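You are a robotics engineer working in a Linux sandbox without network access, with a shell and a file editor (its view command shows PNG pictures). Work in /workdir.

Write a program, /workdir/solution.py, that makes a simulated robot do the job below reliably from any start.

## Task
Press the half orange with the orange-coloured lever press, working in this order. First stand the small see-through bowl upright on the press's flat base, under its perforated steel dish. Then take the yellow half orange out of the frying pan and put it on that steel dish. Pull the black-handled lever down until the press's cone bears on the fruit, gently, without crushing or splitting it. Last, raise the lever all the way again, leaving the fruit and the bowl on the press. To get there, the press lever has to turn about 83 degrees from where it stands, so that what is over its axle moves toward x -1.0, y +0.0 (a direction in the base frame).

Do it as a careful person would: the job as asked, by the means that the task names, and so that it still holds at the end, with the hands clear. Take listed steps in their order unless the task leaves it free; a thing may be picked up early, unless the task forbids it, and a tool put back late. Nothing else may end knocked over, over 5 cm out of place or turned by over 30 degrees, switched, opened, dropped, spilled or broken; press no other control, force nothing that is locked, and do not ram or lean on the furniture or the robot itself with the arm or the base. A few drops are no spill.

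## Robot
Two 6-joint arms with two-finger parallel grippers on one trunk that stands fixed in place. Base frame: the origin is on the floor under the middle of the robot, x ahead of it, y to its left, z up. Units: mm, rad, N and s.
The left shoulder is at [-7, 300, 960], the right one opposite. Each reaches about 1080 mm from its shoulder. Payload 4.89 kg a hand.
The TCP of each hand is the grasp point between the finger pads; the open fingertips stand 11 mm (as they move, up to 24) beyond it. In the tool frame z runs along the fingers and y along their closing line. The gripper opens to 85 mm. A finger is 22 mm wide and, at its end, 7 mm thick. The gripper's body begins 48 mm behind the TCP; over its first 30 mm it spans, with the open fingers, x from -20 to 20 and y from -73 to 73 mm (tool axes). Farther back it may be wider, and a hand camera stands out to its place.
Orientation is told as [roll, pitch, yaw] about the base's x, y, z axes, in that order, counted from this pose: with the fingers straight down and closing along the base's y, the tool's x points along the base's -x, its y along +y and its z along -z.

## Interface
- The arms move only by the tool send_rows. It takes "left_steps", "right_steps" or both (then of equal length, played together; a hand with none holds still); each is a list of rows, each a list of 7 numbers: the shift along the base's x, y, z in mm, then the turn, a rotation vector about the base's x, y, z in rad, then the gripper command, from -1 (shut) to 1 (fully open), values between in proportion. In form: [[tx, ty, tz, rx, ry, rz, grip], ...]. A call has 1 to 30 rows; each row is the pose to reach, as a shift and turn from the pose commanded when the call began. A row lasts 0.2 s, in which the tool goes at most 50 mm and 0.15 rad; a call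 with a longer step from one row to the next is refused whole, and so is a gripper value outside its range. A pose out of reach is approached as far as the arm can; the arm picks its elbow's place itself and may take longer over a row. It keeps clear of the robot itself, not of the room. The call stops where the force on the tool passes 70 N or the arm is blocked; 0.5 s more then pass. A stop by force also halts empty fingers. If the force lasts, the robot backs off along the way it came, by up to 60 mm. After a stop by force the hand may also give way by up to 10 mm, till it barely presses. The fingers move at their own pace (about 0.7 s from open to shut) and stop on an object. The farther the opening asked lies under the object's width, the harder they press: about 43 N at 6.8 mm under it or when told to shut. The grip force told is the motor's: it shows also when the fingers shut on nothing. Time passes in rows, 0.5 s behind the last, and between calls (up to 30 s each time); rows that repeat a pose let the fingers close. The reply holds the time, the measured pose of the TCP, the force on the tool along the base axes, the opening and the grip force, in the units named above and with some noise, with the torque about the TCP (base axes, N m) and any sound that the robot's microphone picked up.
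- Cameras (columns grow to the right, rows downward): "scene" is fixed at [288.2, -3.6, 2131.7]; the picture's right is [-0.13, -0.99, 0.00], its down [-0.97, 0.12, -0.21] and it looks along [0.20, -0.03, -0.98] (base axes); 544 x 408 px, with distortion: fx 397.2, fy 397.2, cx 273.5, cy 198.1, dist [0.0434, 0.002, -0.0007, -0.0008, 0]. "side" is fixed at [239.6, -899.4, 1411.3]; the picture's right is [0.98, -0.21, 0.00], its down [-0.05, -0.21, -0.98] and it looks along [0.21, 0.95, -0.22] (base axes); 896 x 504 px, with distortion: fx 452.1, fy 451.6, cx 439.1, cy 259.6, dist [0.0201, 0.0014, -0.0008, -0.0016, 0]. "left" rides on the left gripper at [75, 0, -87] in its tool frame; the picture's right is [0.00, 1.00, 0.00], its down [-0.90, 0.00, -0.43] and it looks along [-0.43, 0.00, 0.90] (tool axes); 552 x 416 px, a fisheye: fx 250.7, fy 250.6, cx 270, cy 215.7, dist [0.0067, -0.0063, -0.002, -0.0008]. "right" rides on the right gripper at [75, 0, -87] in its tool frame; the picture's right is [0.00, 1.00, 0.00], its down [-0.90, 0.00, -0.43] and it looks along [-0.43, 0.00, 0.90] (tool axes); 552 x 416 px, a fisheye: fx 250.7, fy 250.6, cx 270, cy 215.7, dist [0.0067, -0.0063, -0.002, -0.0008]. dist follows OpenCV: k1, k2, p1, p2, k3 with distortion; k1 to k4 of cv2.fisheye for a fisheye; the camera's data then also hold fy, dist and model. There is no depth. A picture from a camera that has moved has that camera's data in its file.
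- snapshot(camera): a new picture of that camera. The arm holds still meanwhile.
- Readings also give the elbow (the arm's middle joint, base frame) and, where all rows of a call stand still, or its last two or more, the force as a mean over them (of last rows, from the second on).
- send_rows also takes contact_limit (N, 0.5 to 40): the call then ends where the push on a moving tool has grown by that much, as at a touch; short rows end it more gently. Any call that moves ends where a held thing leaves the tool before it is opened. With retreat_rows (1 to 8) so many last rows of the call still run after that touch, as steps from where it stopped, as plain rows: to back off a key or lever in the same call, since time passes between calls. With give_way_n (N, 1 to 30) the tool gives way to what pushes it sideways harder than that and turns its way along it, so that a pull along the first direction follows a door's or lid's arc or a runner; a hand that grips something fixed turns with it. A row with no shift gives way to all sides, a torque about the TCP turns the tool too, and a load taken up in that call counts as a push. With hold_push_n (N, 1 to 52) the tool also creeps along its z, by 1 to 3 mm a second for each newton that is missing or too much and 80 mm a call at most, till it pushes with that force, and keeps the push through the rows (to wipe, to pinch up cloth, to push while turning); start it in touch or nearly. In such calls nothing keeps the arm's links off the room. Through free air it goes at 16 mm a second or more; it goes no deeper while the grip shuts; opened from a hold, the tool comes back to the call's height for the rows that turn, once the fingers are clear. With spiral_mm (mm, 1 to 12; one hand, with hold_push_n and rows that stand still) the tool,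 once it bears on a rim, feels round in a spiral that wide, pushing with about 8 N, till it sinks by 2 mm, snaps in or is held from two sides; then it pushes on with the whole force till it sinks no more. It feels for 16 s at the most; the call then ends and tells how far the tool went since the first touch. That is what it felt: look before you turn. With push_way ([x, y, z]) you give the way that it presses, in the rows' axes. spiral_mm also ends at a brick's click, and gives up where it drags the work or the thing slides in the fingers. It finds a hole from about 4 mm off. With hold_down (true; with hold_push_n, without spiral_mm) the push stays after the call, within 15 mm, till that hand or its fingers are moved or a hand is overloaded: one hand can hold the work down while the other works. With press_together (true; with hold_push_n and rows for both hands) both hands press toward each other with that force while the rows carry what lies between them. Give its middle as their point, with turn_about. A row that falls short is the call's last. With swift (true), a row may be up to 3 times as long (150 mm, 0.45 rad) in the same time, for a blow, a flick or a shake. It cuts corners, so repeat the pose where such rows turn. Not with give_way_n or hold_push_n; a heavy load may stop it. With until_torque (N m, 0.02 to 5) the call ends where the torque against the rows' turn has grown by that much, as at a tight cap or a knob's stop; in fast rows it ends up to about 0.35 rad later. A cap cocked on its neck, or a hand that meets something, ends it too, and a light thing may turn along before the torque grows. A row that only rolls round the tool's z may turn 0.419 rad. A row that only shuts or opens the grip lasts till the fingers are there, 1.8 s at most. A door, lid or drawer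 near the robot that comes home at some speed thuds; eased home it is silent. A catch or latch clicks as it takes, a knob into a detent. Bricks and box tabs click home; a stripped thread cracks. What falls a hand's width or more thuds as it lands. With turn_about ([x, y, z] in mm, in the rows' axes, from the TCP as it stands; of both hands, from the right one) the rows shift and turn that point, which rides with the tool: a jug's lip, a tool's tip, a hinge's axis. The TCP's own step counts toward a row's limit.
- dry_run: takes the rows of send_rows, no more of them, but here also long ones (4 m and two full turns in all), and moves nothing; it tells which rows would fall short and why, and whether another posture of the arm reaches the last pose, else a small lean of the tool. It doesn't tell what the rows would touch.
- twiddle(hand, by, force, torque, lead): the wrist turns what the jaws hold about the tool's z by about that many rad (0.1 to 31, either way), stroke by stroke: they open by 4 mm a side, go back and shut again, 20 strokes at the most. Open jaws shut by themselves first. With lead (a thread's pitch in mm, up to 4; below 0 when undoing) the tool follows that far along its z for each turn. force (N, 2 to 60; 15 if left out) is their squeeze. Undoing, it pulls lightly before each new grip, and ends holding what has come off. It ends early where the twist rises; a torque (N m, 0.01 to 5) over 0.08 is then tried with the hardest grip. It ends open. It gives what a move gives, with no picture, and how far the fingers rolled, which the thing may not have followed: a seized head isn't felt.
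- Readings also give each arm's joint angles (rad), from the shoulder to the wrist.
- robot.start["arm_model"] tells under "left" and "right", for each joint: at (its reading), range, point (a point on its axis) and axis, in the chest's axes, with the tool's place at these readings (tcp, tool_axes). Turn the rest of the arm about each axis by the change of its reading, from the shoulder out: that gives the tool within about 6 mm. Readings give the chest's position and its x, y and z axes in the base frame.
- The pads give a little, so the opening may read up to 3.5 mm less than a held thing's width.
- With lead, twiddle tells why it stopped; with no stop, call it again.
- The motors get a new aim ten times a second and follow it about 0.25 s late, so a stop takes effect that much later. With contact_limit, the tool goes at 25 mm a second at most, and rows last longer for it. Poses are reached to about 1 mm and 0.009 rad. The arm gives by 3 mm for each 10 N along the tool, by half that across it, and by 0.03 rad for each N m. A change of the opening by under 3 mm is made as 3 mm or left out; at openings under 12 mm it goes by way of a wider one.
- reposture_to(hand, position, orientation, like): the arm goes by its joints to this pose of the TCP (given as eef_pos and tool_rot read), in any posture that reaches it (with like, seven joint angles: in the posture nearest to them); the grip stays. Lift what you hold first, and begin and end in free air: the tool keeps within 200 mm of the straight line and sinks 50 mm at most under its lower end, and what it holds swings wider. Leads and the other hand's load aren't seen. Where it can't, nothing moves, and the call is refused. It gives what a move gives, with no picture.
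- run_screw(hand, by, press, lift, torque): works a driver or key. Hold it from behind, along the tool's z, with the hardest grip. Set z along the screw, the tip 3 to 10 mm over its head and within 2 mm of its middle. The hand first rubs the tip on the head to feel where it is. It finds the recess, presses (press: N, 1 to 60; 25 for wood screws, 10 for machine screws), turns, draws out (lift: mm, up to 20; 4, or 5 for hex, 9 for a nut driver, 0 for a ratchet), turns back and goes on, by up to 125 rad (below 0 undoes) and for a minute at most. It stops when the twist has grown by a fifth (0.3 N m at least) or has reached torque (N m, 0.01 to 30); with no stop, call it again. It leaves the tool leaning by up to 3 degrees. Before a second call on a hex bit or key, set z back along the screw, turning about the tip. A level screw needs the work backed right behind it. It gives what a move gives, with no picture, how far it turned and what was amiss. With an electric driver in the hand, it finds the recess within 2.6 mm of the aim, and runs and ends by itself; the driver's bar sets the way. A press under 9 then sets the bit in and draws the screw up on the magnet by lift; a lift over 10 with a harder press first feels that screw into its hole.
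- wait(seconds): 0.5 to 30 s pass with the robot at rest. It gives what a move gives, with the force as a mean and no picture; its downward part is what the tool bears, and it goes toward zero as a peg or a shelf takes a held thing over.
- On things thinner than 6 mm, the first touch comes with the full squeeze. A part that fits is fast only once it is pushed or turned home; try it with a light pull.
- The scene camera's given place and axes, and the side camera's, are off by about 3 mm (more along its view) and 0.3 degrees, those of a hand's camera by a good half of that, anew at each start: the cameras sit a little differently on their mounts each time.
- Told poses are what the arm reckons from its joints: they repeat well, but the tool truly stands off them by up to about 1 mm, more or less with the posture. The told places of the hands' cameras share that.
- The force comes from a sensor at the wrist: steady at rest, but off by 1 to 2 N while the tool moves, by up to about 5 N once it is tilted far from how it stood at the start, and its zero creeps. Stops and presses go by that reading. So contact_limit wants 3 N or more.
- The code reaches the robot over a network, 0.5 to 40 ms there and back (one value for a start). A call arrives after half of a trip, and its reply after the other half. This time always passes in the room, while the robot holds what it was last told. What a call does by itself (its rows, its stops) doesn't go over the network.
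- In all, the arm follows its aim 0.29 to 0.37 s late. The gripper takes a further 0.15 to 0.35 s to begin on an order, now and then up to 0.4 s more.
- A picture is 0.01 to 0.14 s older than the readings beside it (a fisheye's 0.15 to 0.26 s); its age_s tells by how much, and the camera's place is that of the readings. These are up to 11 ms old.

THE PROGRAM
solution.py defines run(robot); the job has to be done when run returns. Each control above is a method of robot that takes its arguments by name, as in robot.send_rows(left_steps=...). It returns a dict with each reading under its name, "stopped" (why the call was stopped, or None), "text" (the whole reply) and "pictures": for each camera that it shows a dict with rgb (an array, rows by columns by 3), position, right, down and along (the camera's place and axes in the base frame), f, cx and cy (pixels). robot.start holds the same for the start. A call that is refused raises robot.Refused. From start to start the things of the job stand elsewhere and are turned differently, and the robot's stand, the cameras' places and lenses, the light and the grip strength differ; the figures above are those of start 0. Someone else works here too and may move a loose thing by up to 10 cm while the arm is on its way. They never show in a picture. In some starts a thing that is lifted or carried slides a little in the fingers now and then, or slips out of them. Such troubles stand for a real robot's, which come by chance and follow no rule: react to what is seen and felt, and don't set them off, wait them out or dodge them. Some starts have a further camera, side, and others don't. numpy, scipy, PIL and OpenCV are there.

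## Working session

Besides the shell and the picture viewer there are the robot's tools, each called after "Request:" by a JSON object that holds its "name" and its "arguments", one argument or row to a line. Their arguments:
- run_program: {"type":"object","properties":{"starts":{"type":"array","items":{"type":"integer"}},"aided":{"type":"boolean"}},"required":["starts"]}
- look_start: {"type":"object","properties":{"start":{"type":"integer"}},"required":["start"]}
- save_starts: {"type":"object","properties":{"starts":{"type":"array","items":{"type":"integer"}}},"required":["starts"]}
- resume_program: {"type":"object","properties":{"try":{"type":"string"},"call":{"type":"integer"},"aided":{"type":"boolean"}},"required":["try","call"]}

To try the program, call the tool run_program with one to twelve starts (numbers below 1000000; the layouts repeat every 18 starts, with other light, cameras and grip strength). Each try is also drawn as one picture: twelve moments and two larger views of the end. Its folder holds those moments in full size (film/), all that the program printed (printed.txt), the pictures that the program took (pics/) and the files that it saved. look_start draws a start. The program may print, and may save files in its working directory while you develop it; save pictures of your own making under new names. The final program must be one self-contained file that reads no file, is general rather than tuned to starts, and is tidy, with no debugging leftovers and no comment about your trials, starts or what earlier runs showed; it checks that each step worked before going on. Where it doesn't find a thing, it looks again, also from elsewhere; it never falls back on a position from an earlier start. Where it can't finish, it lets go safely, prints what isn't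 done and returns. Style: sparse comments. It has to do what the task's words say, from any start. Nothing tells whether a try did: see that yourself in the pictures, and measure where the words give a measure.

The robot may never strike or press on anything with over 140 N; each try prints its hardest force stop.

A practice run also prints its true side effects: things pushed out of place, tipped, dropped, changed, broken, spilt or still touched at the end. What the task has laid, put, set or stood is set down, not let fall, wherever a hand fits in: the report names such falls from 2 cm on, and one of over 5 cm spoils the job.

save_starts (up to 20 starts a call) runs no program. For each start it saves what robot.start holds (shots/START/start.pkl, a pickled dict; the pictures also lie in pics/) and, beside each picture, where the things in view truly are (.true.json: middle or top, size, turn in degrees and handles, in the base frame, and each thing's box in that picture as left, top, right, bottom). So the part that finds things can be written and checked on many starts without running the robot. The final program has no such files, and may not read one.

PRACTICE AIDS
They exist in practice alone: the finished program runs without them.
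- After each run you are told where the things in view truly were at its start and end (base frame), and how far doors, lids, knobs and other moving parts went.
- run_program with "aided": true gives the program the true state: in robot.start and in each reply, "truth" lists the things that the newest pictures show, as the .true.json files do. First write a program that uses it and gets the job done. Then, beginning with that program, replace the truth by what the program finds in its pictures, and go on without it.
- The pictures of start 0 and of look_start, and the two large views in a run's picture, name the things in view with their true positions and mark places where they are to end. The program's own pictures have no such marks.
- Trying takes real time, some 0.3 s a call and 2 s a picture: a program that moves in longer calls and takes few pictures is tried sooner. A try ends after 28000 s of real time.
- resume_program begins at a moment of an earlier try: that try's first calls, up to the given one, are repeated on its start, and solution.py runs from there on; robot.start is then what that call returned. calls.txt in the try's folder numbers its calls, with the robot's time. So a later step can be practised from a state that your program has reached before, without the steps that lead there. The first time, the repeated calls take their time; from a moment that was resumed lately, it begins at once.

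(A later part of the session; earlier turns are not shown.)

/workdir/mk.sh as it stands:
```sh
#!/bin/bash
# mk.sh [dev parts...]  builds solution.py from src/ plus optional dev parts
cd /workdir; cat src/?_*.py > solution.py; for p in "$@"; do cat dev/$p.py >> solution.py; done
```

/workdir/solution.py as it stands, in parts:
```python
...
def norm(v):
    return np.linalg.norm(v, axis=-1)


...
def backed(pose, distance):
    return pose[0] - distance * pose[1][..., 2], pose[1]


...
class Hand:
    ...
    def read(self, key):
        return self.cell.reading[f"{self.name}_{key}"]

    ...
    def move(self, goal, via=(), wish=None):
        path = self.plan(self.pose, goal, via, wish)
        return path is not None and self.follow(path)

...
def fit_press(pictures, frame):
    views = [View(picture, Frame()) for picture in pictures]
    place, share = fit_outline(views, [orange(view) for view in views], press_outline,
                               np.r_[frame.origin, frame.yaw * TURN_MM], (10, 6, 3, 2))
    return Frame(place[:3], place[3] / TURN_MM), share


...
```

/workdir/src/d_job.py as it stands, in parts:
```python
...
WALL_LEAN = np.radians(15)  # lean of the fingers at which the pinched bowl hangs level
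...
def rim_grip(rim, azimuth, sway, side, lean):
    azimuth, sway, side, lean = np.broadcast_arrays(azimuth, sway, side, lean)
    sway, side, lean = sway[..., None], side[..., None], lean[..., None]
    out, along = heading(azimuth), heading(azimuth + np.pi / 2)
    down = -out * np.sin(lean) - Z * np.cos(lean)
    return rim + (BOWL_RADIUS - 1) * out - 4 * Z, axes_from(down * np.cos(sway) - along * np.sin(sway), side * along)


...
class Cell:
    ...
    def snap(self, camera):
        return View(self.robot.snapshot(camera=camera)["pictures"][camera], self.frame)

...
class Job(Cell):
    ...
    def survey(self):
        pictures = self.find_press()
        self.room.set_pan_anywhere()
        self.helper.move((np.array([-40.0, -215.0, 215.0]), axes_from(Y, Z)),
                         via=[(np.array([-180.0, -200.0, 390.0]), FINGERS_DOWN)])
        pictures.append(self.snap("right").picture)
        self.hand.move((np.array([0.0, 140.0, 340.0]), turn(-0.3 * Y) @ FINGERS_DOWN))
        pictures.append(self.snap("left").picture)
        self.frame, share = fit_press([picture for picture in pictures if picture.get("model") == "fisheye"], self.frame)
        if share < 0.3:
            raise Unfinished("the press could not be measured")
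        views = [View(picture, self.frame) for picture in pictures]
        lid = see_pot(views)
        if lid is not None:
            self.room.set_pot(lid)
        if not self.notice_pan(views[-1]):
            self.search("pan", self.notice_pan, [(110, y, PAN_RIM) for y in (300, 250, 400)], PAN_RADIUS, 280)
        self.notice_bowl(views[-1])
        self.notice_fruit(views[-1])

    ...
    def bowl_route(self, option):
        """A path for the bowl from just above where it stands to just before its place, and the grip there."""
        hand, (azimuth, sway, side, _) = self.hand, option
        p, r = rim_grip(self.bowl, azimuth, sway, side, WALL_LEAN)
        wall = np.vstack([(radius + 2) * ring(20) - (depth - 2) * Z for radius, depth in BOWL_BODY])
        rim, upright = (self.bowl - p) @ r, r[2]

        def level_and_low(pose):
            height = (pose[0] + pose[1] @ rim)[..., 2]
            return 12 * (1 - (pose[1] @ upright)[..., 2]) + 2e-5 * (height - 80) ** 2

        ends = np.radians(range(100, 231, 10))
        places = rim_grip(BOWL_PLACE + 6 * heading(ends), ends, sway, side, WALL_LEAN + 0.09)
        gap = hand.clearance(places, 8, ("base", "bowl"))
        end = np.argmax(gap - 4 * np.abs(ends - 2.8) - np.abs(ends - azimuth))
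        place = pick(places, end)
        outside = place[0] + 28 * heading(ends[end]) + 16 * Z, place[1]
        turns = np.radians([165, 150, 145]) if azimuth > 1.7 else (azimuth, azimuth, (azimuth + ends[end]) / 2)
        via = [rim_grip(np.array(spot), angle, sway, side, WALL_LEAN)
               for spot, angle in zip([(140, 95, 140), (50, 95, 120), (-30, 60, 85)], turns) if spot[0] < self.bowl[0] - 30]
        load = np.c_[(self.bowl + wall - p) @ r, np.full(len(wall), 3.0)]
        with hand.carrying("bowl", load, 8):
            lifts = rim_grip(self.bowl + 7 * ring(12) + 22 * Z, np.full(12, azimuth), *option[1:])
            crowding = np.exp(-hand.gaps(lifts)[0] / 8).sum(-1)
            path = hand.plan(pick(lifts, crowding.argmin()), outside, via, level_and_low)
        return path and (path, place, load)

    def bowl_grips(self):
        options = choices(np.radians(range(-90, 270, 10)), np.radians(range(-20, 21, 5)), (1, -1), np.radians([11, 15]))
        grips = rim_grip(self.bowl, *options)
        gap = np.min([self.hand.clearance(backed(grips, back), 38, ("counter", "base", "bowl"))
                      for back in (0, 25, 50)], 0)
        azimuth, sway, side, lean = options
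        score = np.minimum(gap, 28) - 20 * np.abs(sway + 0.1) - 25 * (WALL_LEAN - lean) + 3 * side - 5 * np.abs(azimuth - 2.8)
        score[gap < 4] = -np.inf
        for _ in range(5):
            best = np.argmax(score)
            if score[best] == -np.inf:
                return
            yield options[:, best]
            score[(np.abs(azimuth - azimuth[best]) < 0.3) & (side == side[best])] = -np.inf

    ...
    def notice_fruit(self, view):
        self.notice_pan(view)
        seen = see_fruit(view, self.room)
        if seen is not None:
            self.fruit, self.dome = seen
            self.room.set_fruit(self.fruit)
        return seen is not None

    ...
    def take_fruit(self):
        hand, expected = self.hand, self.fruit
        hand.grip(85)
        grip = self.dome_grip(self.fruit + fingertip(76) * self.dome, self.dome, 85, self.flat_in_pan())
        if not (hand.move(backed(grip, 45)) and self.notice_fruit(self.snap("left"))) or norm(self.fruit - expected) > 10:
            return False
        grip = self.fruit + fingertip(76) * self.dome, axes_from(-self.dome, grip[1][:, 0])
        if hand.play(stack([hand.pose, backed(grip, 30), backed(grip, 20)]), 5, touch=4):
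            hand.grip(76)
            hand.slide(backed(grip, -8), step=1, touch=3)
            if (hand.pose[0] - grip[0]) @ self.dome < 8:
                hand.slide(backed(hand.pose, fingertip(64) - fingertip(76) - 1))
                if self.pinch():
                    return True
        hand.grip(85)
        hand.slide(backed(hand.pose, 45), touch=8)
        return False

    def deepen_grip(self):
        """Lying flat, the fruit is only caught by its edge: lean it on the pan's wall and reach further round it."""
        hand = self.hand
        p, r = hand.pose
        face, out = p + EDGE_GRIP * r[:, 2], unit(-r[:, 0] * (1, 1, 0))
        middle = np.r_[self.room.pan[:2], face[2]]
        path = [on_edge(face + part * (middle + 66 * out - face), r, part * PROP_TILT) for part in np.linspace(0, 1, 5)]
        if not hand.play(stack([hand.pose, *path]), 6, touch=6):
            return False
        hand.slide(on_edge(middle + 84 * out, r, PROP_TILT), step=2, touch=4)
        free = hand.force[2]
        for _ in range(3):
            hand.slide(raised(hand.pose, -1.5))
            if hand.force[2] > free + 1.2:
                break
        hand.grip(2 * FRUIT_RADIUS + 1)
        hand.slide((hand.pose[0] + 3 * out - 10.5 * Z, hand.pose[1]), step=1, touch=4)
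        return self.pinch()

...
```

Request:
{"name": "run_program", "arguments": {
  "starts": [30,36,39,12,31,29],
  "aided": true
}}

```text
start 30: the program ran to its end; ended at 222 s after 88 calls; force stops 0; side effects: none; picture: runs/025_start30/film.png
truly, at the start (base frame, mm): clear bowl middle [805.0, -122.0, 883.0], turned 0.0 degrees; press foot top [535.0, -210.0, 874.0], turned -90.0 degrees; orange half middle [650.0, 65.0, 1005.0], turned 0.0 degrees; press dish top [540.0, -210.0, 1032.0], turned -90.0 degrees; press lever middle [627.0, -210.0, 1221.0], turned to 95.0 degrees (shut 0.0, open 95.0); glass pot lid middle [655.0, 492.0, 1123.0], turned 0.0 degrees; frying pan middle [592.0, 112.0, 1016.0], turned 141.0 degrees; black pot middle [655.0, 492.0, 1044.0], turned 55.0 degrees; right stove knob middle [475.0, 105.0, 911.0], turned to 0.0 degrees (shut 0.0, open 160.0); ginger root middle [663.0, -339.0, 1574.0], turned 60.0 degrees; left stove knob middle [475.0, 540.0, 911.0], turned to 0.0 degrees (shut 0.0, open 160.0); big red cooker switch middle [874.0, 395.0, 1416.0], turned to 0.0 degrees (shut 0.0, open 22.0); steel plate middle [700.0, -350.0, 1570.0], turned 0.0 degrees; yellow-rimmed sieve middle [700.0, -384.0, 1610.0], turned -90.0 degrees; small red socket switch middle [874.0, 437.0, 1432.0], turned to 0.0 degrees (shut 0.0, open 22.0)
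truly, at the end (base frame, mm): clear bowl middle [527.0, -209.0, 897.0], turned -33.0 degrees; press foot top [535.0, -210.0, 874.0], turned -90.0 degrees; orange half middle [538.0, -208.0, 1048.0], turned -41.0 degrees; press dish top [540.0, -210.0, 1032.0], turned -90.0 degrees; press lever middle [627.0, -210.0, 1221.0], turned to 95.0 degrees (shut 0.0, open 95.0); citrus press middle [555.0, -210.0, 976.0], turned -90.0 degrees; frying pan middle [594.0, 109.0, 1016.0], turned 141.0 degrees; right stove knob middle [475.0, 105.0, 911.0], turned to 0.0 degrees (shut 0.0, open 160.0); salt bowl lid middle [822.0, -245.0, 939.0], turned 0.0 degrees; salt bowl middle [822.0, -245.0, 891.0], turned 0.0 degrees
truly, parts that move: press lever turns from 0 (shut) to 95 (open) degrees: 95 at the start, 9.2 to 95 on the way, 95 at the end; right stove knob turns from 0 (shut) to 160 (open) degrees: 0 at the start, 0 to 0 on the way, 0 at the end; left stove knob turns from 0 (shut) to 160 (open) degrees: 0 at the start, 0 to 0 on the way, 0 at the end; big red cooker switch turns from 0 (shut) to 22 (open) degrees: 0 at the start, 0 to 0 on the way, 0 at the end; small red socket switch turns from 0 (shut) to 22 (open) degrees: 0 at the start, 0 to 0 on the way, 0 at the end

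start 36: the program ran to its end; ended at 211 s after 81 calls; force stops 0; side effects: none; picture: runs/025_start36/film.png
truly, at the start (base frame, mm): clear bowl middle [787.0, -49.0, 883.0], turned 98.0 degrees; press foot top [535.0, -160.0, 874.0], turned -90.0 degrees; orange half middle [650.0, 115.0, 1005.0], turned 0.0 degrees; press dish top [540.0, -160.0, 1032.0], turned -90.0 degrees; press lever middle [627.0, -160.0, 1221.0], turned to 95.0 degrees (shut 0.0, open 95.0); ginger root middle [663.0, -289.0, 1574.0], turned 60.0 degrees; steel plate middle [700.0, -300.0, 1570.0], turned 0.0 degrees; yellow-rimmed sieve middle [700.0, -334.0, 1610.0], turned -90.0 degrees
truly, at the end (base frame, mm): clear bowl middle [528.0, -156.0, 897.0], turned 39.0 degrees; press foot top [535.0, -160.0, 874.0], turned -90.0 degrees; orange half middle [537.0, -158.0, 1048.0], turned -40.0 degrees; press dish top [540.0, -160.0, 1032.0], turned -90.0 degrees; press lever middle [627.0, -160.0, 1221.0], turned to 95.0 degrees (shut 0.0, open 95.0); citrus press middle [555.0, -160.0, 976.0], turned -90.0 degrees; frying pan middle [595.0, 159.0, 1016.0], turned 141.0 degrees; right stove knob middle [475.0, 155.0, 911.0], turned to 0.0 degrees (shut 0.0, open 160.0); salt bowl lid middle [822.0, -195.0, 939.0], turned 0.0 degrees; salt bowl middle [822.0, -195.0, 891.0], turned 0.0 degrees
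truly, parts that move: press lever turns from 0 (shut) to 95 (open) degrees: 95 at the start, 9 to 95 on the way, 95 at the end; right stove knob turns from 0 (shut) to 160 (open) degrees: 0 at the start, 0 to 0 on the way, 0 at the end

start 39: the program ran to its end; ended at 353 s after 151 calls; force stops 0; side effects: none; picture: runs/025_start39/film.png
truly, at the start (base frame, mm): clear bowl middle [763.0, -4.0, 883.0], turned 2.0 degrees; press foot top [535.0, -110.0, 874.0], turned -90.0 degrees; orange half middle [650.0, 165.0, 1005.0], turned 0.0 degrees; press dish top [540.0, -110.0, 1032.0], turned -90.0 degrees; press lever middle [627.0, -110.0, 1221.0], turned to 95.0 degrees (shut 0.0, open 95.0); steel plate middle [700.0, -250.0, 1570.0], turned 0.0 degrees; yellow-rimmed sieve middle [700.0, -284.0, 1610.0], turned -90.0 degrees
truly, at the end (base frame, mm): clear bowl middle [527.0, -109.0, 897.0], turned -38.0 degrees; press foot top [535.0, -110.0, 874.0], turned -90.0 degrees; orange half middle [537.0, -110.0, 1048.0], turned -31.0 degrees; press dish top [540.0, -110.0, 1032.0], turned -90.0 degrees; press lever middle [627.0, -110.0, 1221.0], turned to 95.0 degrees (shut 0.0, open 95.0); citrus press middle [555.0, -110.0, 976.0], turned -90.0 degrees; frying pan middle [610.0, 205.0, 1016.0], turned 141.0 degrees; right stove knob middle [475.0, 205.0, 911.0], turned to 0.0 degrees (shut 0.0, open 160.0); salt bowl lid middle [822.0, -145.0, 939.0], turned 0.0 degrees; salt bowl middle [822.0, -145.0, 891.0], turned 0.0 degrees
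truly, parts that move: press lever turns from 0 (shut) to 95 (open) degrees: 95 at the start, 9.1 to 95 on the way, 95 at the end; right stove knob turns from 0 (shut) to 160 (open) degrees: 0 at the start, 0 to 0 on the way, 0 at the end; big red cooker switch turns from 0 (shut) to 22 (open) degrees: 0 at the start, 0 to 0 on the way, 0 at the end

start 12: the program ran to its end; ended at 222 s after 86 calls; force stops 0; side effects: none; picture: runs/025_start12/film.png
truly, at the start (base frame, mm): clear bowl middle [805.0, -122.0, 883.0], turned 0.0 degrees; press foot top [535.0, -210.0, 874.0], turned -90.0 degrees; orange half middle [650.0, 65.0, 1005.0], turned 0.0 degrees; press dish top [540.0, -210.0, 1032.0], turned -90.0 degrees; press lever middle [627.0, -210.0, 1221.0], turned to 95.0 degrees (shut 0.0, open 95.0); glass pot lid middle [655.0, 492.0, 1123.0], turned 0.0 degrees; frying pan middle [592.0, 112.0, 1016.0], turned 141.0 degrees; black pot middle [655.0, 492.0, 1044.0], turned 55.0 degrees; right stove knob middle [475.0, 105.0, 911.0], turned to 0.0 degrees (shut 0.0, open 160.0); ginger root middle [663.0, -339.0, 1574.0], turned 60.0 degrees; left stove knob middle [475.0, 540.0, 911.0], turned to 0.0 degrees (shut 0.0, open 160.0); big red cooker switch middle [874.0, 395.0, 1416.0], turned to 0.0 degrees (shut 0.0, open 22.0); steel plate middle [700.0, -350.0, 1570.0], turned 0.0 degrees; small red socket switch middle [874.0, 437.0, 1432.0], turned to 0.0 degrees (shut 0.0, open 22.0); yellow-rimmed sieve middle [700.0, -384.0, 1610.0], turned -90.0 degrees
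truly, at the end (base frame, mm): clear bowl middle [528.0, -211.0, 897.0], turned -34.0 degrees; press foot top [535.0, -210.0, 874.0], turned -90.0 degrees; orange half middle [537.0, -211.0, 1048.0], turned -39.0 degrees; press dish top [540.0, -210.0, 1032.0], turned -90.0 degrees; press lever middle [627.0, -210.0, 1221.0], turned to 95.0 degrees (shut 0.0, open 95.0); citrus press middle [555.0, -210.0, 976.0], turned -90.0 degrees; frying pan middle [593.0, 112.0, 1016.0], turned 141.0 degrees; right stove knob middle [475.0, 105.0, 911.0], turned to 0.0 degrees (shut 0.0, open 160.0); salt bowl lid middle [822.0, -245.0, 939.0], turned 0.0 degrees; salt bowl middle [822.0, -245.0, 891.0], turned 0.0 degrees
truly, parts that move: press lever turns from 0 (shut) to 95 (open) degrees: 95 at the start, 9.3 to 95 on the way, 95 at the end; right stove knob turns from 0 (shut) to 160 (open) degrees: 0 at the start, 0 to 0 on the way, 0 at the end; left stove knob turns from 0 (shut) to 160 (open) degrees: 0 at the start, 0 to 0 on the way, 0 at the end; big red cooker switch turns from 0 (shut) to 22 (open) degrees: 0 at the start, 0 to 0 on the way, 0 at the end; small red socket switch turns from 0 (shut) to 22 (open) degrees: 0 at the start, 0 to 0 on the way, 0 at the end

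start 31: the program ran to its end; ended at 222 s after 87 calls; force stops 0; side effects: none; picture: runs/025_start31/film.png
truly, at the start (base frame, mm): clear bowl middle [855.0, -72.0, 883.0], turned 0.0 degrees; press foot top [585.0, -160.0, 874.0], turned -90.0 degrees; orange half middle [700.0, 115.0, 1005.0], turned 0.0 degrees; press dish top [590.0, -160.0, 1032.0], turned -90.0 degrees; press lever middle [677.0, -160.0, 1221.0], turned to 95.0 degrees (shut 0.0, open 95.0)
truly, at the end (base frame, mm): clear bowl middle [578.0, -162.0, 897.0], turned -33.0 degrees; press foot top [585.0, -160.0, 874.0], turned -90.0 degrees; orange half middle [590.0, -163.0, 1048.0], turned -40.0 degrees; press dish top [590.0, -160.0, 1032.0], turned -90.0 degrees; press lever middle [677.0, -160.0, 1221.0], turned to 95.0 degrees (shut 0.0, open 95.0); citrus press middle [605.0, -160.0, 976.0], turned -90.0 degrees; frying pan middle [643.0, 162.0, 1016.0], turned 141.0 degrees; right stove knob middle [525.0, 155.0, 911.0], turned to 0.0 degrees (shut 0.0, open 160.0); salt bowl lid middle [872.0, -195.0, 939.0], turned 0.0 degrees; salt bowl middle [872.0, -195.0, 891.0], turned 0.0 degrees
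truly, parts that move: press lever turns from 0 (shut) to 95 (open) degrees: 95 at the start, 9.4 to 95 on the way, 95 at the end; right stove knob turns from 0 (shut) to 160 (open) degrees: 0 at the start, 0 to 0 on the way, 0 at the end

start 29: the program ran to its end; ended at 296 s after 126 calls; force stops 0; side effects: none; picture: runs/025_start29/film.png
truly, at the start (base frame, mm): clear bowl middle [729.0, -63.0, 883.0], turned -179.0 degrees; press foot top [485.0, -160.0, 874.0], turned -90.0 degrees; orange half middle [600.0, 115.0, 1005.0], turned 0.0 degrees; press dish top [490.0, -160.0, 1032.0], turned -90.0 degrees; press lever middle [577.0, -160.0, 1221.0], turned to 95.0 degrees (shut 0.0, open 95.0); frying pan middle [542.0, 162.0, 1016.0], turned 141.0 degrees; glass pot lid middle [605.0, 542.0, 1123.0], turned 0.0 degrees; ginger root middle [613.0, -289.0, 1574.0], turned 60.0 degrees; black pot middle [605.0, 542.0, 1044.0], turned 55.0 degrees; right stove knob middle [425.0, 155.0, 911.0], turned to 0.0 degrees (shut 0.0, open 160.0); steel plate middle [650.0, -300.0, 1570.0], turned 0.0 degrees; yellow-rimmed sieve middle [650.0, -334.0, 1610.0], turned -90.0 degrees; big red cooker switch middle [824.0, 445.0, 1416.0], turned to 0.0 degrees (shut 0.0, open 22.0); small red socket switch middle [824.0, 487.0, 1432.0], turned to 0.0 degrees (shut 0.0, open 22.0)
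truly, at the end (base frame, mm): clear bowl middle [478.0, -157.0, 897.0], turned 141.0 degrees; press foot top [485.0, -160.0, 874.0], turned -90.0 degrees; orange half middle [487.0, -160.0, 1048.0], turned -32.0 degrees; press dish top [490.0, -160.0, 1032.0], turned -90.0 degrees; press lever middle [577.0, -160.0, 1221.0], turned to 95.0 degrees (shut 0.0, open 95.0); citrus press middle [505.0, -160.0, 976.0], turned -90.0 degrees; frying pan middle [549.0, 159.0, 1016.0], turned 142.0 degrees; right stove knob middle [425.0, 155.0, 911.0], turned to 0.0 degrees (shut 0.0, open 160.0); salt bowl lid middle [772.0, -195.0, 939.0], turned 0.0 degrees; salt bowl middle [772.0, -195.0, 891.0], turned 0.0 degrees
truly, parts that move: press lever turns from 0 (shut) to 95 (open) degrees: 95 at the start, 9.2 to 95 on the way, 95 at the end; right stove knob turns from 0 (shut) to 160 (open) degrees: 0 at the start, 0 to 0 on the way, 0 at the end; big red cooker switch turns from 0 (shut) to 22 (open) degrees: 0 at the start, 0 to 0 on the way, 0 at the end; small red socket switch turns from 0 (shut) to 22 (open) degrees: 0 at the start, 0 to 0 on the way, 0 at the end
```

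```bash
cd /workdir; python3 rep.py 025; grep -E "deepen|lift_fruit|release_fruit|SNAP|SEE (pan|fruit)" runs/025_start39/log.txt | cut -c1-170 | head -90
```

```text
== 025_start12 bowl looks 3 reach 1 | fruit looks 3 take 1 pinch 2 | lever 1 7 | [-1.3 -0.8 -6.9] 16 z 171.4
== 025_start29 bowl looks 3 reach 1 | fruit looks 5 take 3 pinch 10 | lever 1 6 | [-7.8 -0.7 -6.4] 3 z 171.9
    107 l grip<pinch<deepen_grip<place_fruit 3 [183.6 273.  151.8] w 66.0 11.3 F [-1.  -3.2  1.6] : the held thing left the tool; the
    108 l grip<pinch<deepen_grip<place_fruit 3 [183.8 273.  151.6] w 65.5 10.4 F [-1.2 -3.2  1.6] : the held thing left the tool; the
    110 l lift_fruit<place_fruit 29 [167.2 273.  160.2] w 58.3 9.8 F [ 0.4 -3.6  1. ] : the held thing left the tool; the comman
   SNAP 7 left find_fruit clear  MOVED orange [108.6, 275.2, 144.9]->[162.6, 273.3, 144.9] t0
    136 l deepen_grip<place_fruit 24 [163.8 273.1 155.7] w 61.9 3.9 F [-0.4 -2.1 -0.3] ): the held thing left the tool; the comma
== 025_start30 bowl looks 3 reach 1 | fruit looks 3 take 1 pinch 2 | lever 1 8 | [ 4.8  0.5 -1.5] 38 z 170.5
== 025_start31 bowl looks 3 reach 1 | fruit looks 3 take 1 pinch 2 | lever 1 7 | [-8.2  0.3 -9.2] 2 z 171.3
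== 025_start36 bowl looks 3 reach 1 | fruit looks 3 take 1 pinch 2 | lever 1 6 | [-5.4  0.1 -4.4] 5 z 173.
== 025_start39 bowl looks 3 reach 1 | fruit looks 6 take 4 pinch 15 | lever 1 9 | [-7.2 -0.1 -6.7] 4 z 171.2
   SNAP 7 left find_fruit clear  MOVED orange [112.2, 275.7, 144.2]->[169.2, 274.5, 144.2] t0
    136 l deepen_grip<place_fruit 24 [168.3 273.4 155.1] w 62.3 5.1 F [ 0.1 -0.3 -1.4] ): the held thing left the tool; the comma
   SNAP 11 left find_fruit clear  MOVED orange [173.2, 272.5, 146.2]->[179.2, 269.5, 144.2] t0
  SNAP 0 right survey clear  [223.6 110.5  23.6] t0 orange [109.3 278.6 145.6] t0 95.0
  SNAP 1 left survey clear  [223.6 110.5  23.6] t0 orange [109.3 278.6 145.6] t0 95.0
  SEE pan [108. 274. 170.] 0.5s
  SEE pan [108. 274. 170.] 0.9s
  SEE fruit (array([109.7, 274.9, 129. ]), array([0., 0., 1.])) 0.0s
  SNAP 2 left find_bowl clear  [224.7 106.4  22.2] t0 orange [112.2 275.7 144.2] t0 95.0
  SNAP 3 left reach_bowl clear  [224.7 106.4  22.2] t0 orange [112.2 275.7 144.2] t0 95.0
  SNAP 4 left find_bowl clear  [-11.6   2.   36.2] t0 orange [112.2 275.7 144.2] t0 95.0
  SNAP 5 left find_fruit clear  [-11.6   2.   36.2] t0 orange [112.2 275.7 144.2] t0 95.0
  SEE pan [112.  274.6 170. ] 0.4s
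  SEE fruit (array([112.6, 274.8, 129. ]), array([0., 0., 1.])) 0.0s
  SNAP 6 left take_fruit clear  [-11.6   2.   36.2] t0 orange [112.2 275.7 144.2] t0 95.0
  SEE pan [110.  275.6 170. ] 0.3s
  SEE fruit (array([111. , 275.2, 129. ]), array([0., 0., 1.])) 0.0s
 90 l deepen_grip<place_fruit 26 [164.5 275.6 162.7] w 64.4 11.2 F [-0.3 -1.2 -1.2] 
 93 l slide<deepen_grip<place_fruit 11 [182.6 275.9 163.5] w 64.4 11.1 F [-0.  -1.1 -1.3] 
 94 l slide<deepen_grip<place_fruit 2 [182.4 275.9 162.5] w 64.4 11.4 F [-0.1 -1.1 -1. ] 
 95 l slide<deepen_grip<place_fruit 2 [182.7 275.7 160.8] w 64.4 11.1 F [ 0.7 -1.3  0.4] 
 97 l grip<deepen_grip<place_fruit 3 [182.7 275.7 160.8] w 69.6 0.0 F [ 0.3 -1.3 -0.1] 
 100 l slide<deepen_grip<place_fruit 12 [185.4 275.1 150.2] w 69.6 0.0 F [ 0.1 -0.7 -1. ] 
 102 l grip<pinch<deepen_grip<place_fruit 3 [185.4 275.1 150.2] w 61.5 0.0 F [-0.  -0.9 -1.1] 
 103 l grip<pinch<deepen_grip<place_fruit 3 [185.4 275.1 150.2] w 68.4 0.1 F [-0.  -0.8 -1.2] 
 105 l grip<pinch<deepen_grip<place_fruit 3 [185.4 275.1 150.3] w 58.9 1.0 F [ 0.2 -0.8 -0.8] 
 107 l grip<pinch<deepen_grip<place_fruit 3 [185.4 275.1 150.3] w 64.7 0.1 F [ 0.1 -0.8 -1. ] 
 109 l grip<release_fruit<place_fruit 3 [185.4 275.1 150.3] w 76.8 0.1 F [ 0.1 -0.8 -1.1] 
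 111 l slide<release_fruit<place_fruit 9 [162.3 275.2 179.9] w 76.8 0.1 F [-0.  -0.4 -1.3] 
  SNAP 7 left find_fruit clear  [-11.6   2.   36.2] t0 orange [169.2 274.5 144.2] t0 95.0
  SEE pan [116. 272. 170.] 0.5s
  SEE fruit (array([168.1, 273.7, 129. ]), array([0., 0., 1.])) 0.0s
  SNAP 8 left take_fruit clear  [-11.6   2.   36.2] t0 orange [169.2 274.5 144.2] t0 95.0
  SEE pan [115.6 272.  170. ] 0.5s
  SEE fruit (array([167.7, 274.3, 129. ]), array([0., 0., 1.])) 0.0s
 136 l deepen_grip<place_fruit 24 [168.3 273.4 155.1] w 62.3 5.1 F [ 0.1 -0.3 -1.4] ): the held thing left the tool; the comma
 137 l slide<release_fruit<place_fruit 15 [168.4 273.5 153.5] w 62.9 5.0 F [-0.7 -0.4 -0.2] : the force on the tool changed by as much
 139 l grip<release_fruit<place_fruit 3 [168.4 273.5 153.5] w 76.3 0.2 F [-0.5 -0.2 -0.4] 
 142 l slide<release_fruit<place_fruit 9 [156.3 273.2 189.4] w 76.3 0.0 F [-0.3 -0.4 -0.9] 
  SNAP 9 left find_fruit clear  [-11.6   2.   36.2] t0 orange [173.2 272.5 146.2] t2 95.0
  SEE pan [116. 271. 170.] 0.5s
  SEE fruit (array([171.7, 272.8, 129. ]), array([0., 0., 1.])) 0.0s
  SNAP 10 left take_fruit clear  [-11.6   2.   36.2] t0 orange [173.2 272.5 146.2] t2 95.0
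  SEE pan [115.9 270.  170. ] 0.4s
  SEE fruit (array([172.8, 272.6, 129. ]), array([0., 0., 1.])) 0.0s
 166 l deepen_grip<place_fruit 24 [171.  270.1 162.6] w 63.2 3.3 F [-0.4 -1.2 -1.9] 
 169 l slide<deepen_grip<place_fruit 10 [188.5 270.5 164.1] w 63.2 3.7 F [-1.4 -1.3 -0.4] 
 170 l slide<deepen_grip<place_fruit 2 [188.3 270.5 163.9] w 63.2 3.9 F [-0.8 -1.   2.4] 
 172 l grip<deepen_grip<place_fruit 3 [188.3 270.5 164. ] w 68.7 0.0 F [-0.5 -1.2 -0.7] 
 175 l slide<deepen_grip<place_fruit 12 [191.4 269.6 151.3] w 68.7 0.1 F [-0.2 -0.8 -0.9] 
 177 l grip<pinch<deepen_grip<place_fruit 3 [191.5 269.6 151.3] w 62.1 0.2 F [-0.5 -0.8 -0.7] 
 178 l grip<pinch<deepen_grip<place_fruit 3 [191.5 269.6 151.3] w 68.7 0.2 F [-0.6 -1.1 -0.7] 
 180 l grip<pinch<deepen_grip<place_fruit 3 [191.4 269.6 151.5] w 59.2 3.6 F [-0.7 -1.2 -0.3] 
 181 l grip<pinch<deepen_grip<place_fruit 3 [191.4 269.6 151.5] w 64.7 0.1 F [-0.6 -1.3 -0.6] 
 183 l grip<release_fruit<place_fruit 3 [191.4 269.6 151.5] w 76.0 0.0 F [-0.6 -1.3 -0.7] 
 185 l slide<release_fruit<place_fruit 9 [167.8 270.1 181.2] w 76.0 0.0 F [ 0.1 -0.6 -1.3] 
  SNAP 11 left find_fruit clear  [-11.6   2.   36.2] t0 orange [179.2 269.5 144.2] t0 95.0
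  SEE pan [126. 269. 170.] 0.5s
  SEE fruit (array([178.2, 268.4, 129. ]), array([0., 0., 1.])) 0.0s
  SNAP 12 left take_fruit clear  [-11.6   2.   36.2] t0 orange [179.2 269.5 144.2] t0 95.0
  SEE pan [123.9 270.  170. ] 0.5s
  SEE fruit (array([177.4, 269.3, 129. ]), array([0., 0., 1.])) 0.0s
 216 l deepen_grip<place_fruit 24 [179.  270.1 162.5] w 63.2 9.2 F [-0.1 -0.9 -2. ] 
 219 l slide<deepen_grip<place_fruit 10 [196.2 269.  163.4] w 62.9 9.1 F [-1.4 -0.9 -1.2] 
 220 l slide<deepen_grip<place_fruit 2 [196.3 269.  162.5] w 62.9 9.2 F [-1.6 -0.8 -1.1] 
 221 l slide<deepen_grip<place_fruit 2 [196.2 269.  162.5] w 63.2 9.1 F [-0.5 -0.6  1.7] 
 222 l grip<deepen_grip<place_fruit 3 [196.2 269.  160.7] w 69.6 0.2 F [-0.4 -0.7  0.2] 
 226 l slide<deepen_grip<place_fruit 12 [199.1 269.3 150. ] w 69.6 0.1 F [-0.6 -1.3 -0.9] 
 227 l grip<pinch<deepen_grip<place_fruit 3 [198.8 269.1 150.4] w 64.4 9.5 F [-0.6 -1.4 -0.6] 
 234 l lift_fruit<place_fruit 29 [147.2 270.  169.3] w 64.4 8.9 F [-0.3 -0.2 -1. ] 
 235 l lift_fruit<place_fruit 3 [143.9 269.5 170.3] w 64.4 8.8 F [-0.3  0.1 -1.4] 
  SNAP 13 left carry_fruit clear  [-11.6   2.   36.2] t0 orange [  5.4  -5.  210.2] t4 95.0
 250 l slide<release_fruit<place_fruit 18 [ -3.9   5.8 191.4] w 64.4 8.7 F [ 0.8 -0.3 -0.7] ): the force on the tool changed by as muc
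 252 l grip<release_fruit<place_fruit 3 [ -4.9   5.5 192.4] w 76.8 0.1 F [ 0.3  0.1 -0.3] 
 254 l slide<release_fruit<place_fruit 9 [ -5.1   5.5 229.8] w 76.8 0.1 F [-0.3  0.  -0.6] 
  SNAP 14 left find_fruit clear  [-11.6   2.   36.2] t0 orange [  0.4   1.  187.2] t0 95.0
  SEE pan None 0.5s
  SEE fruit (array([ -1.1,   2.8, 172. ]), array([0., 0., 1.])) 0.0s
  SNAP 15 right press clear  [-11.6   2.   36.2] t0 orange [  0.4   1.  187.2] t0 95.0
  SNAP 16 right find_lever clear  [-11.6   2.   36.2] t0 orange [  0.4   1.  187.2] t0 95.0
  SNAP 17 right find_lever clear  [-11.6   2.   36.2] t0 orange [ -1.6   1.  187.2] t0 95.0
  SNAP 18 left find_fruit clear  [-11.6   2.   36.2] t0 orange [ -1.6   1.  187.2] t0 95.0
  SEE pan None 0.5s
  SEE fruit (array([ -1.7,   3.4, 172. ]), array([0., 0., 1.])) 0.3s
  SNAP 19 left find_bowl clear  [-11.6   2.   36.2] t0 orange [ -1.6   1.  187.2] t0 95.0
```

```bash
cd /workdir; sed -i 's/hand.pose\[0\] + 3 \* out - 10.5 \* Z/hand.pose[0] + 2.5 * out - 8 * Z/' src/d_job.py; ./mk.sh; awk 'length>120{print FILENAME":"FNR": "length}' src/*.py; python3 -m pyflakes solution.py 2>&1 | head; for c in $(grep -oE "\b[A-Z][A-Z_]{2,}\b" solution.py | sort -u); do n=$(grep -ow $c solution.py | wc -l); [ $n -lt 2 ] && echo $c; done; for f in $(grep -oP "(?<=def )\w+" solution.py | sort -u); do n=$(grep -ow $f solution.py | wc -l); [ $n -lt 2 ] && echo def $f; done; for s in 6 33; do ls -d runs/02[24]_start$s; grep -E -B4 -A2 "held thing" runs/02[24]_start$s/log.txt | cut -c1-150; done
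```

```text
src/d_job.py:110: 121
src/d_job.py:164: 124
src/d_job.py:178: 126
src/d_job.py:299: 122
python3.13: No module named pyflakes
BFGS
CHAIN_APPROX_NONE
MORPH_OPEN
RETR_EXTERNAL
TCP
def run
runs/022_start6
runs/024_start33
 25 l take_bowl<place_bowl 11 [205.   78.9  43.6] w 37.8 0.1 F [-0.6 -0.9  0.2] 
 26 l grip<take_bowl<place_bowl 3 [205.1  78.8  43.9] w 5.5 22.7 F [-0.6 -1.1  0.6] 
 28 l slide<carry_bowl<place_bowl 6 [204.9  80.6  64.2] w 5.5 22.9 F [-0.7 -1.1 -0.8] 
 40 l follow<carry_bowl<place_bowl 29 [-16.6 107.6 123.4] w 5.5 22.6 F [ 0.3 -0.7 -0.5] 
 42 l follow<carry_bowl<place_bowl 15 [-60.2  95.  104.5] w 0.0 20.6 F [-0.1 -1.2  0. ] : the held thing left the tool; the comman
 44 l slide<follow<carry_bowl 4 [-51.6  98.6 107.9] w 0.0 19.8 F [-0.5 -1.3 -0.1] 
 46 l grip<release_bowl<place_bowl 3 [-51.6  98.7 108.8] w 24.2 0.0 F [-0.5 -1.3 -0.2] 
```

```bash
cd /workdir; python3 - <<'E'
s=open('src/d_job.py').read()
s=s.replace('''        self.frame, share = fit_press([picture for picture in pictures if picture.get("model") == "fisheye"], self.frame)
''','''        from_hands = [picture for picture in pictures if picture.get("model") == "fisheye"]
        self.frame, share = fit_press(from_hands, self.frame)
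''')
s=s.replace('''        via = [rim_grip(np.array(spot), angle, sway, side, WALL_LEAN)
               for spot, angle in zip([(140, 95, 140), (50, 95, 120), (-30, 60, 85)], turns) if spot[0] < self.bowl[0] - 30]
''','''        spots = np.array([(140, 95, 140), (50, 95, 120), (-30, 60, 85)])
        via = [rim_grip(spot, angle, sway, side, WALL_LEAN)
               for spot, angle in zip(spots, turns) if spot[0] < self.bowl[0] - 30]
''')
s=s.replace('''        score = np.minimum(gap, 28) - 20 * np.abs(sway + 0.1) - 25 * (WALL_LEAN - lean) + 3 * side - 5 * np.abs(azimuth - 2.8)
''','''        score = (np.minimum(gap, 28) - 20 * np.abs(sway + 0.1) - 25 * (WALL_LEAN - lean)
                 + 3 * side - 5 * np.abs(azimuth - 2.8))
''')
s=s.replace('''        if not (hand.move(backed(grip, 45)) and self.notice_fruit(self.snap("left"))) or norm(self.fruit - expected) > 10:
            return False
''','''        seen = hand.move(backed(grip, 45)) and self.notice_fruit(self.snap("left"))
        if not seen or norm(self.fruit - expected) > 10:
            return False
''')
open('src/d_job.py','w').write(s)
E
./mk.sh; awk 'length>120{print FILENAME":"FNR": "length}' solution.py; python3 -c "import solution"
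```

```text
(no output)
```

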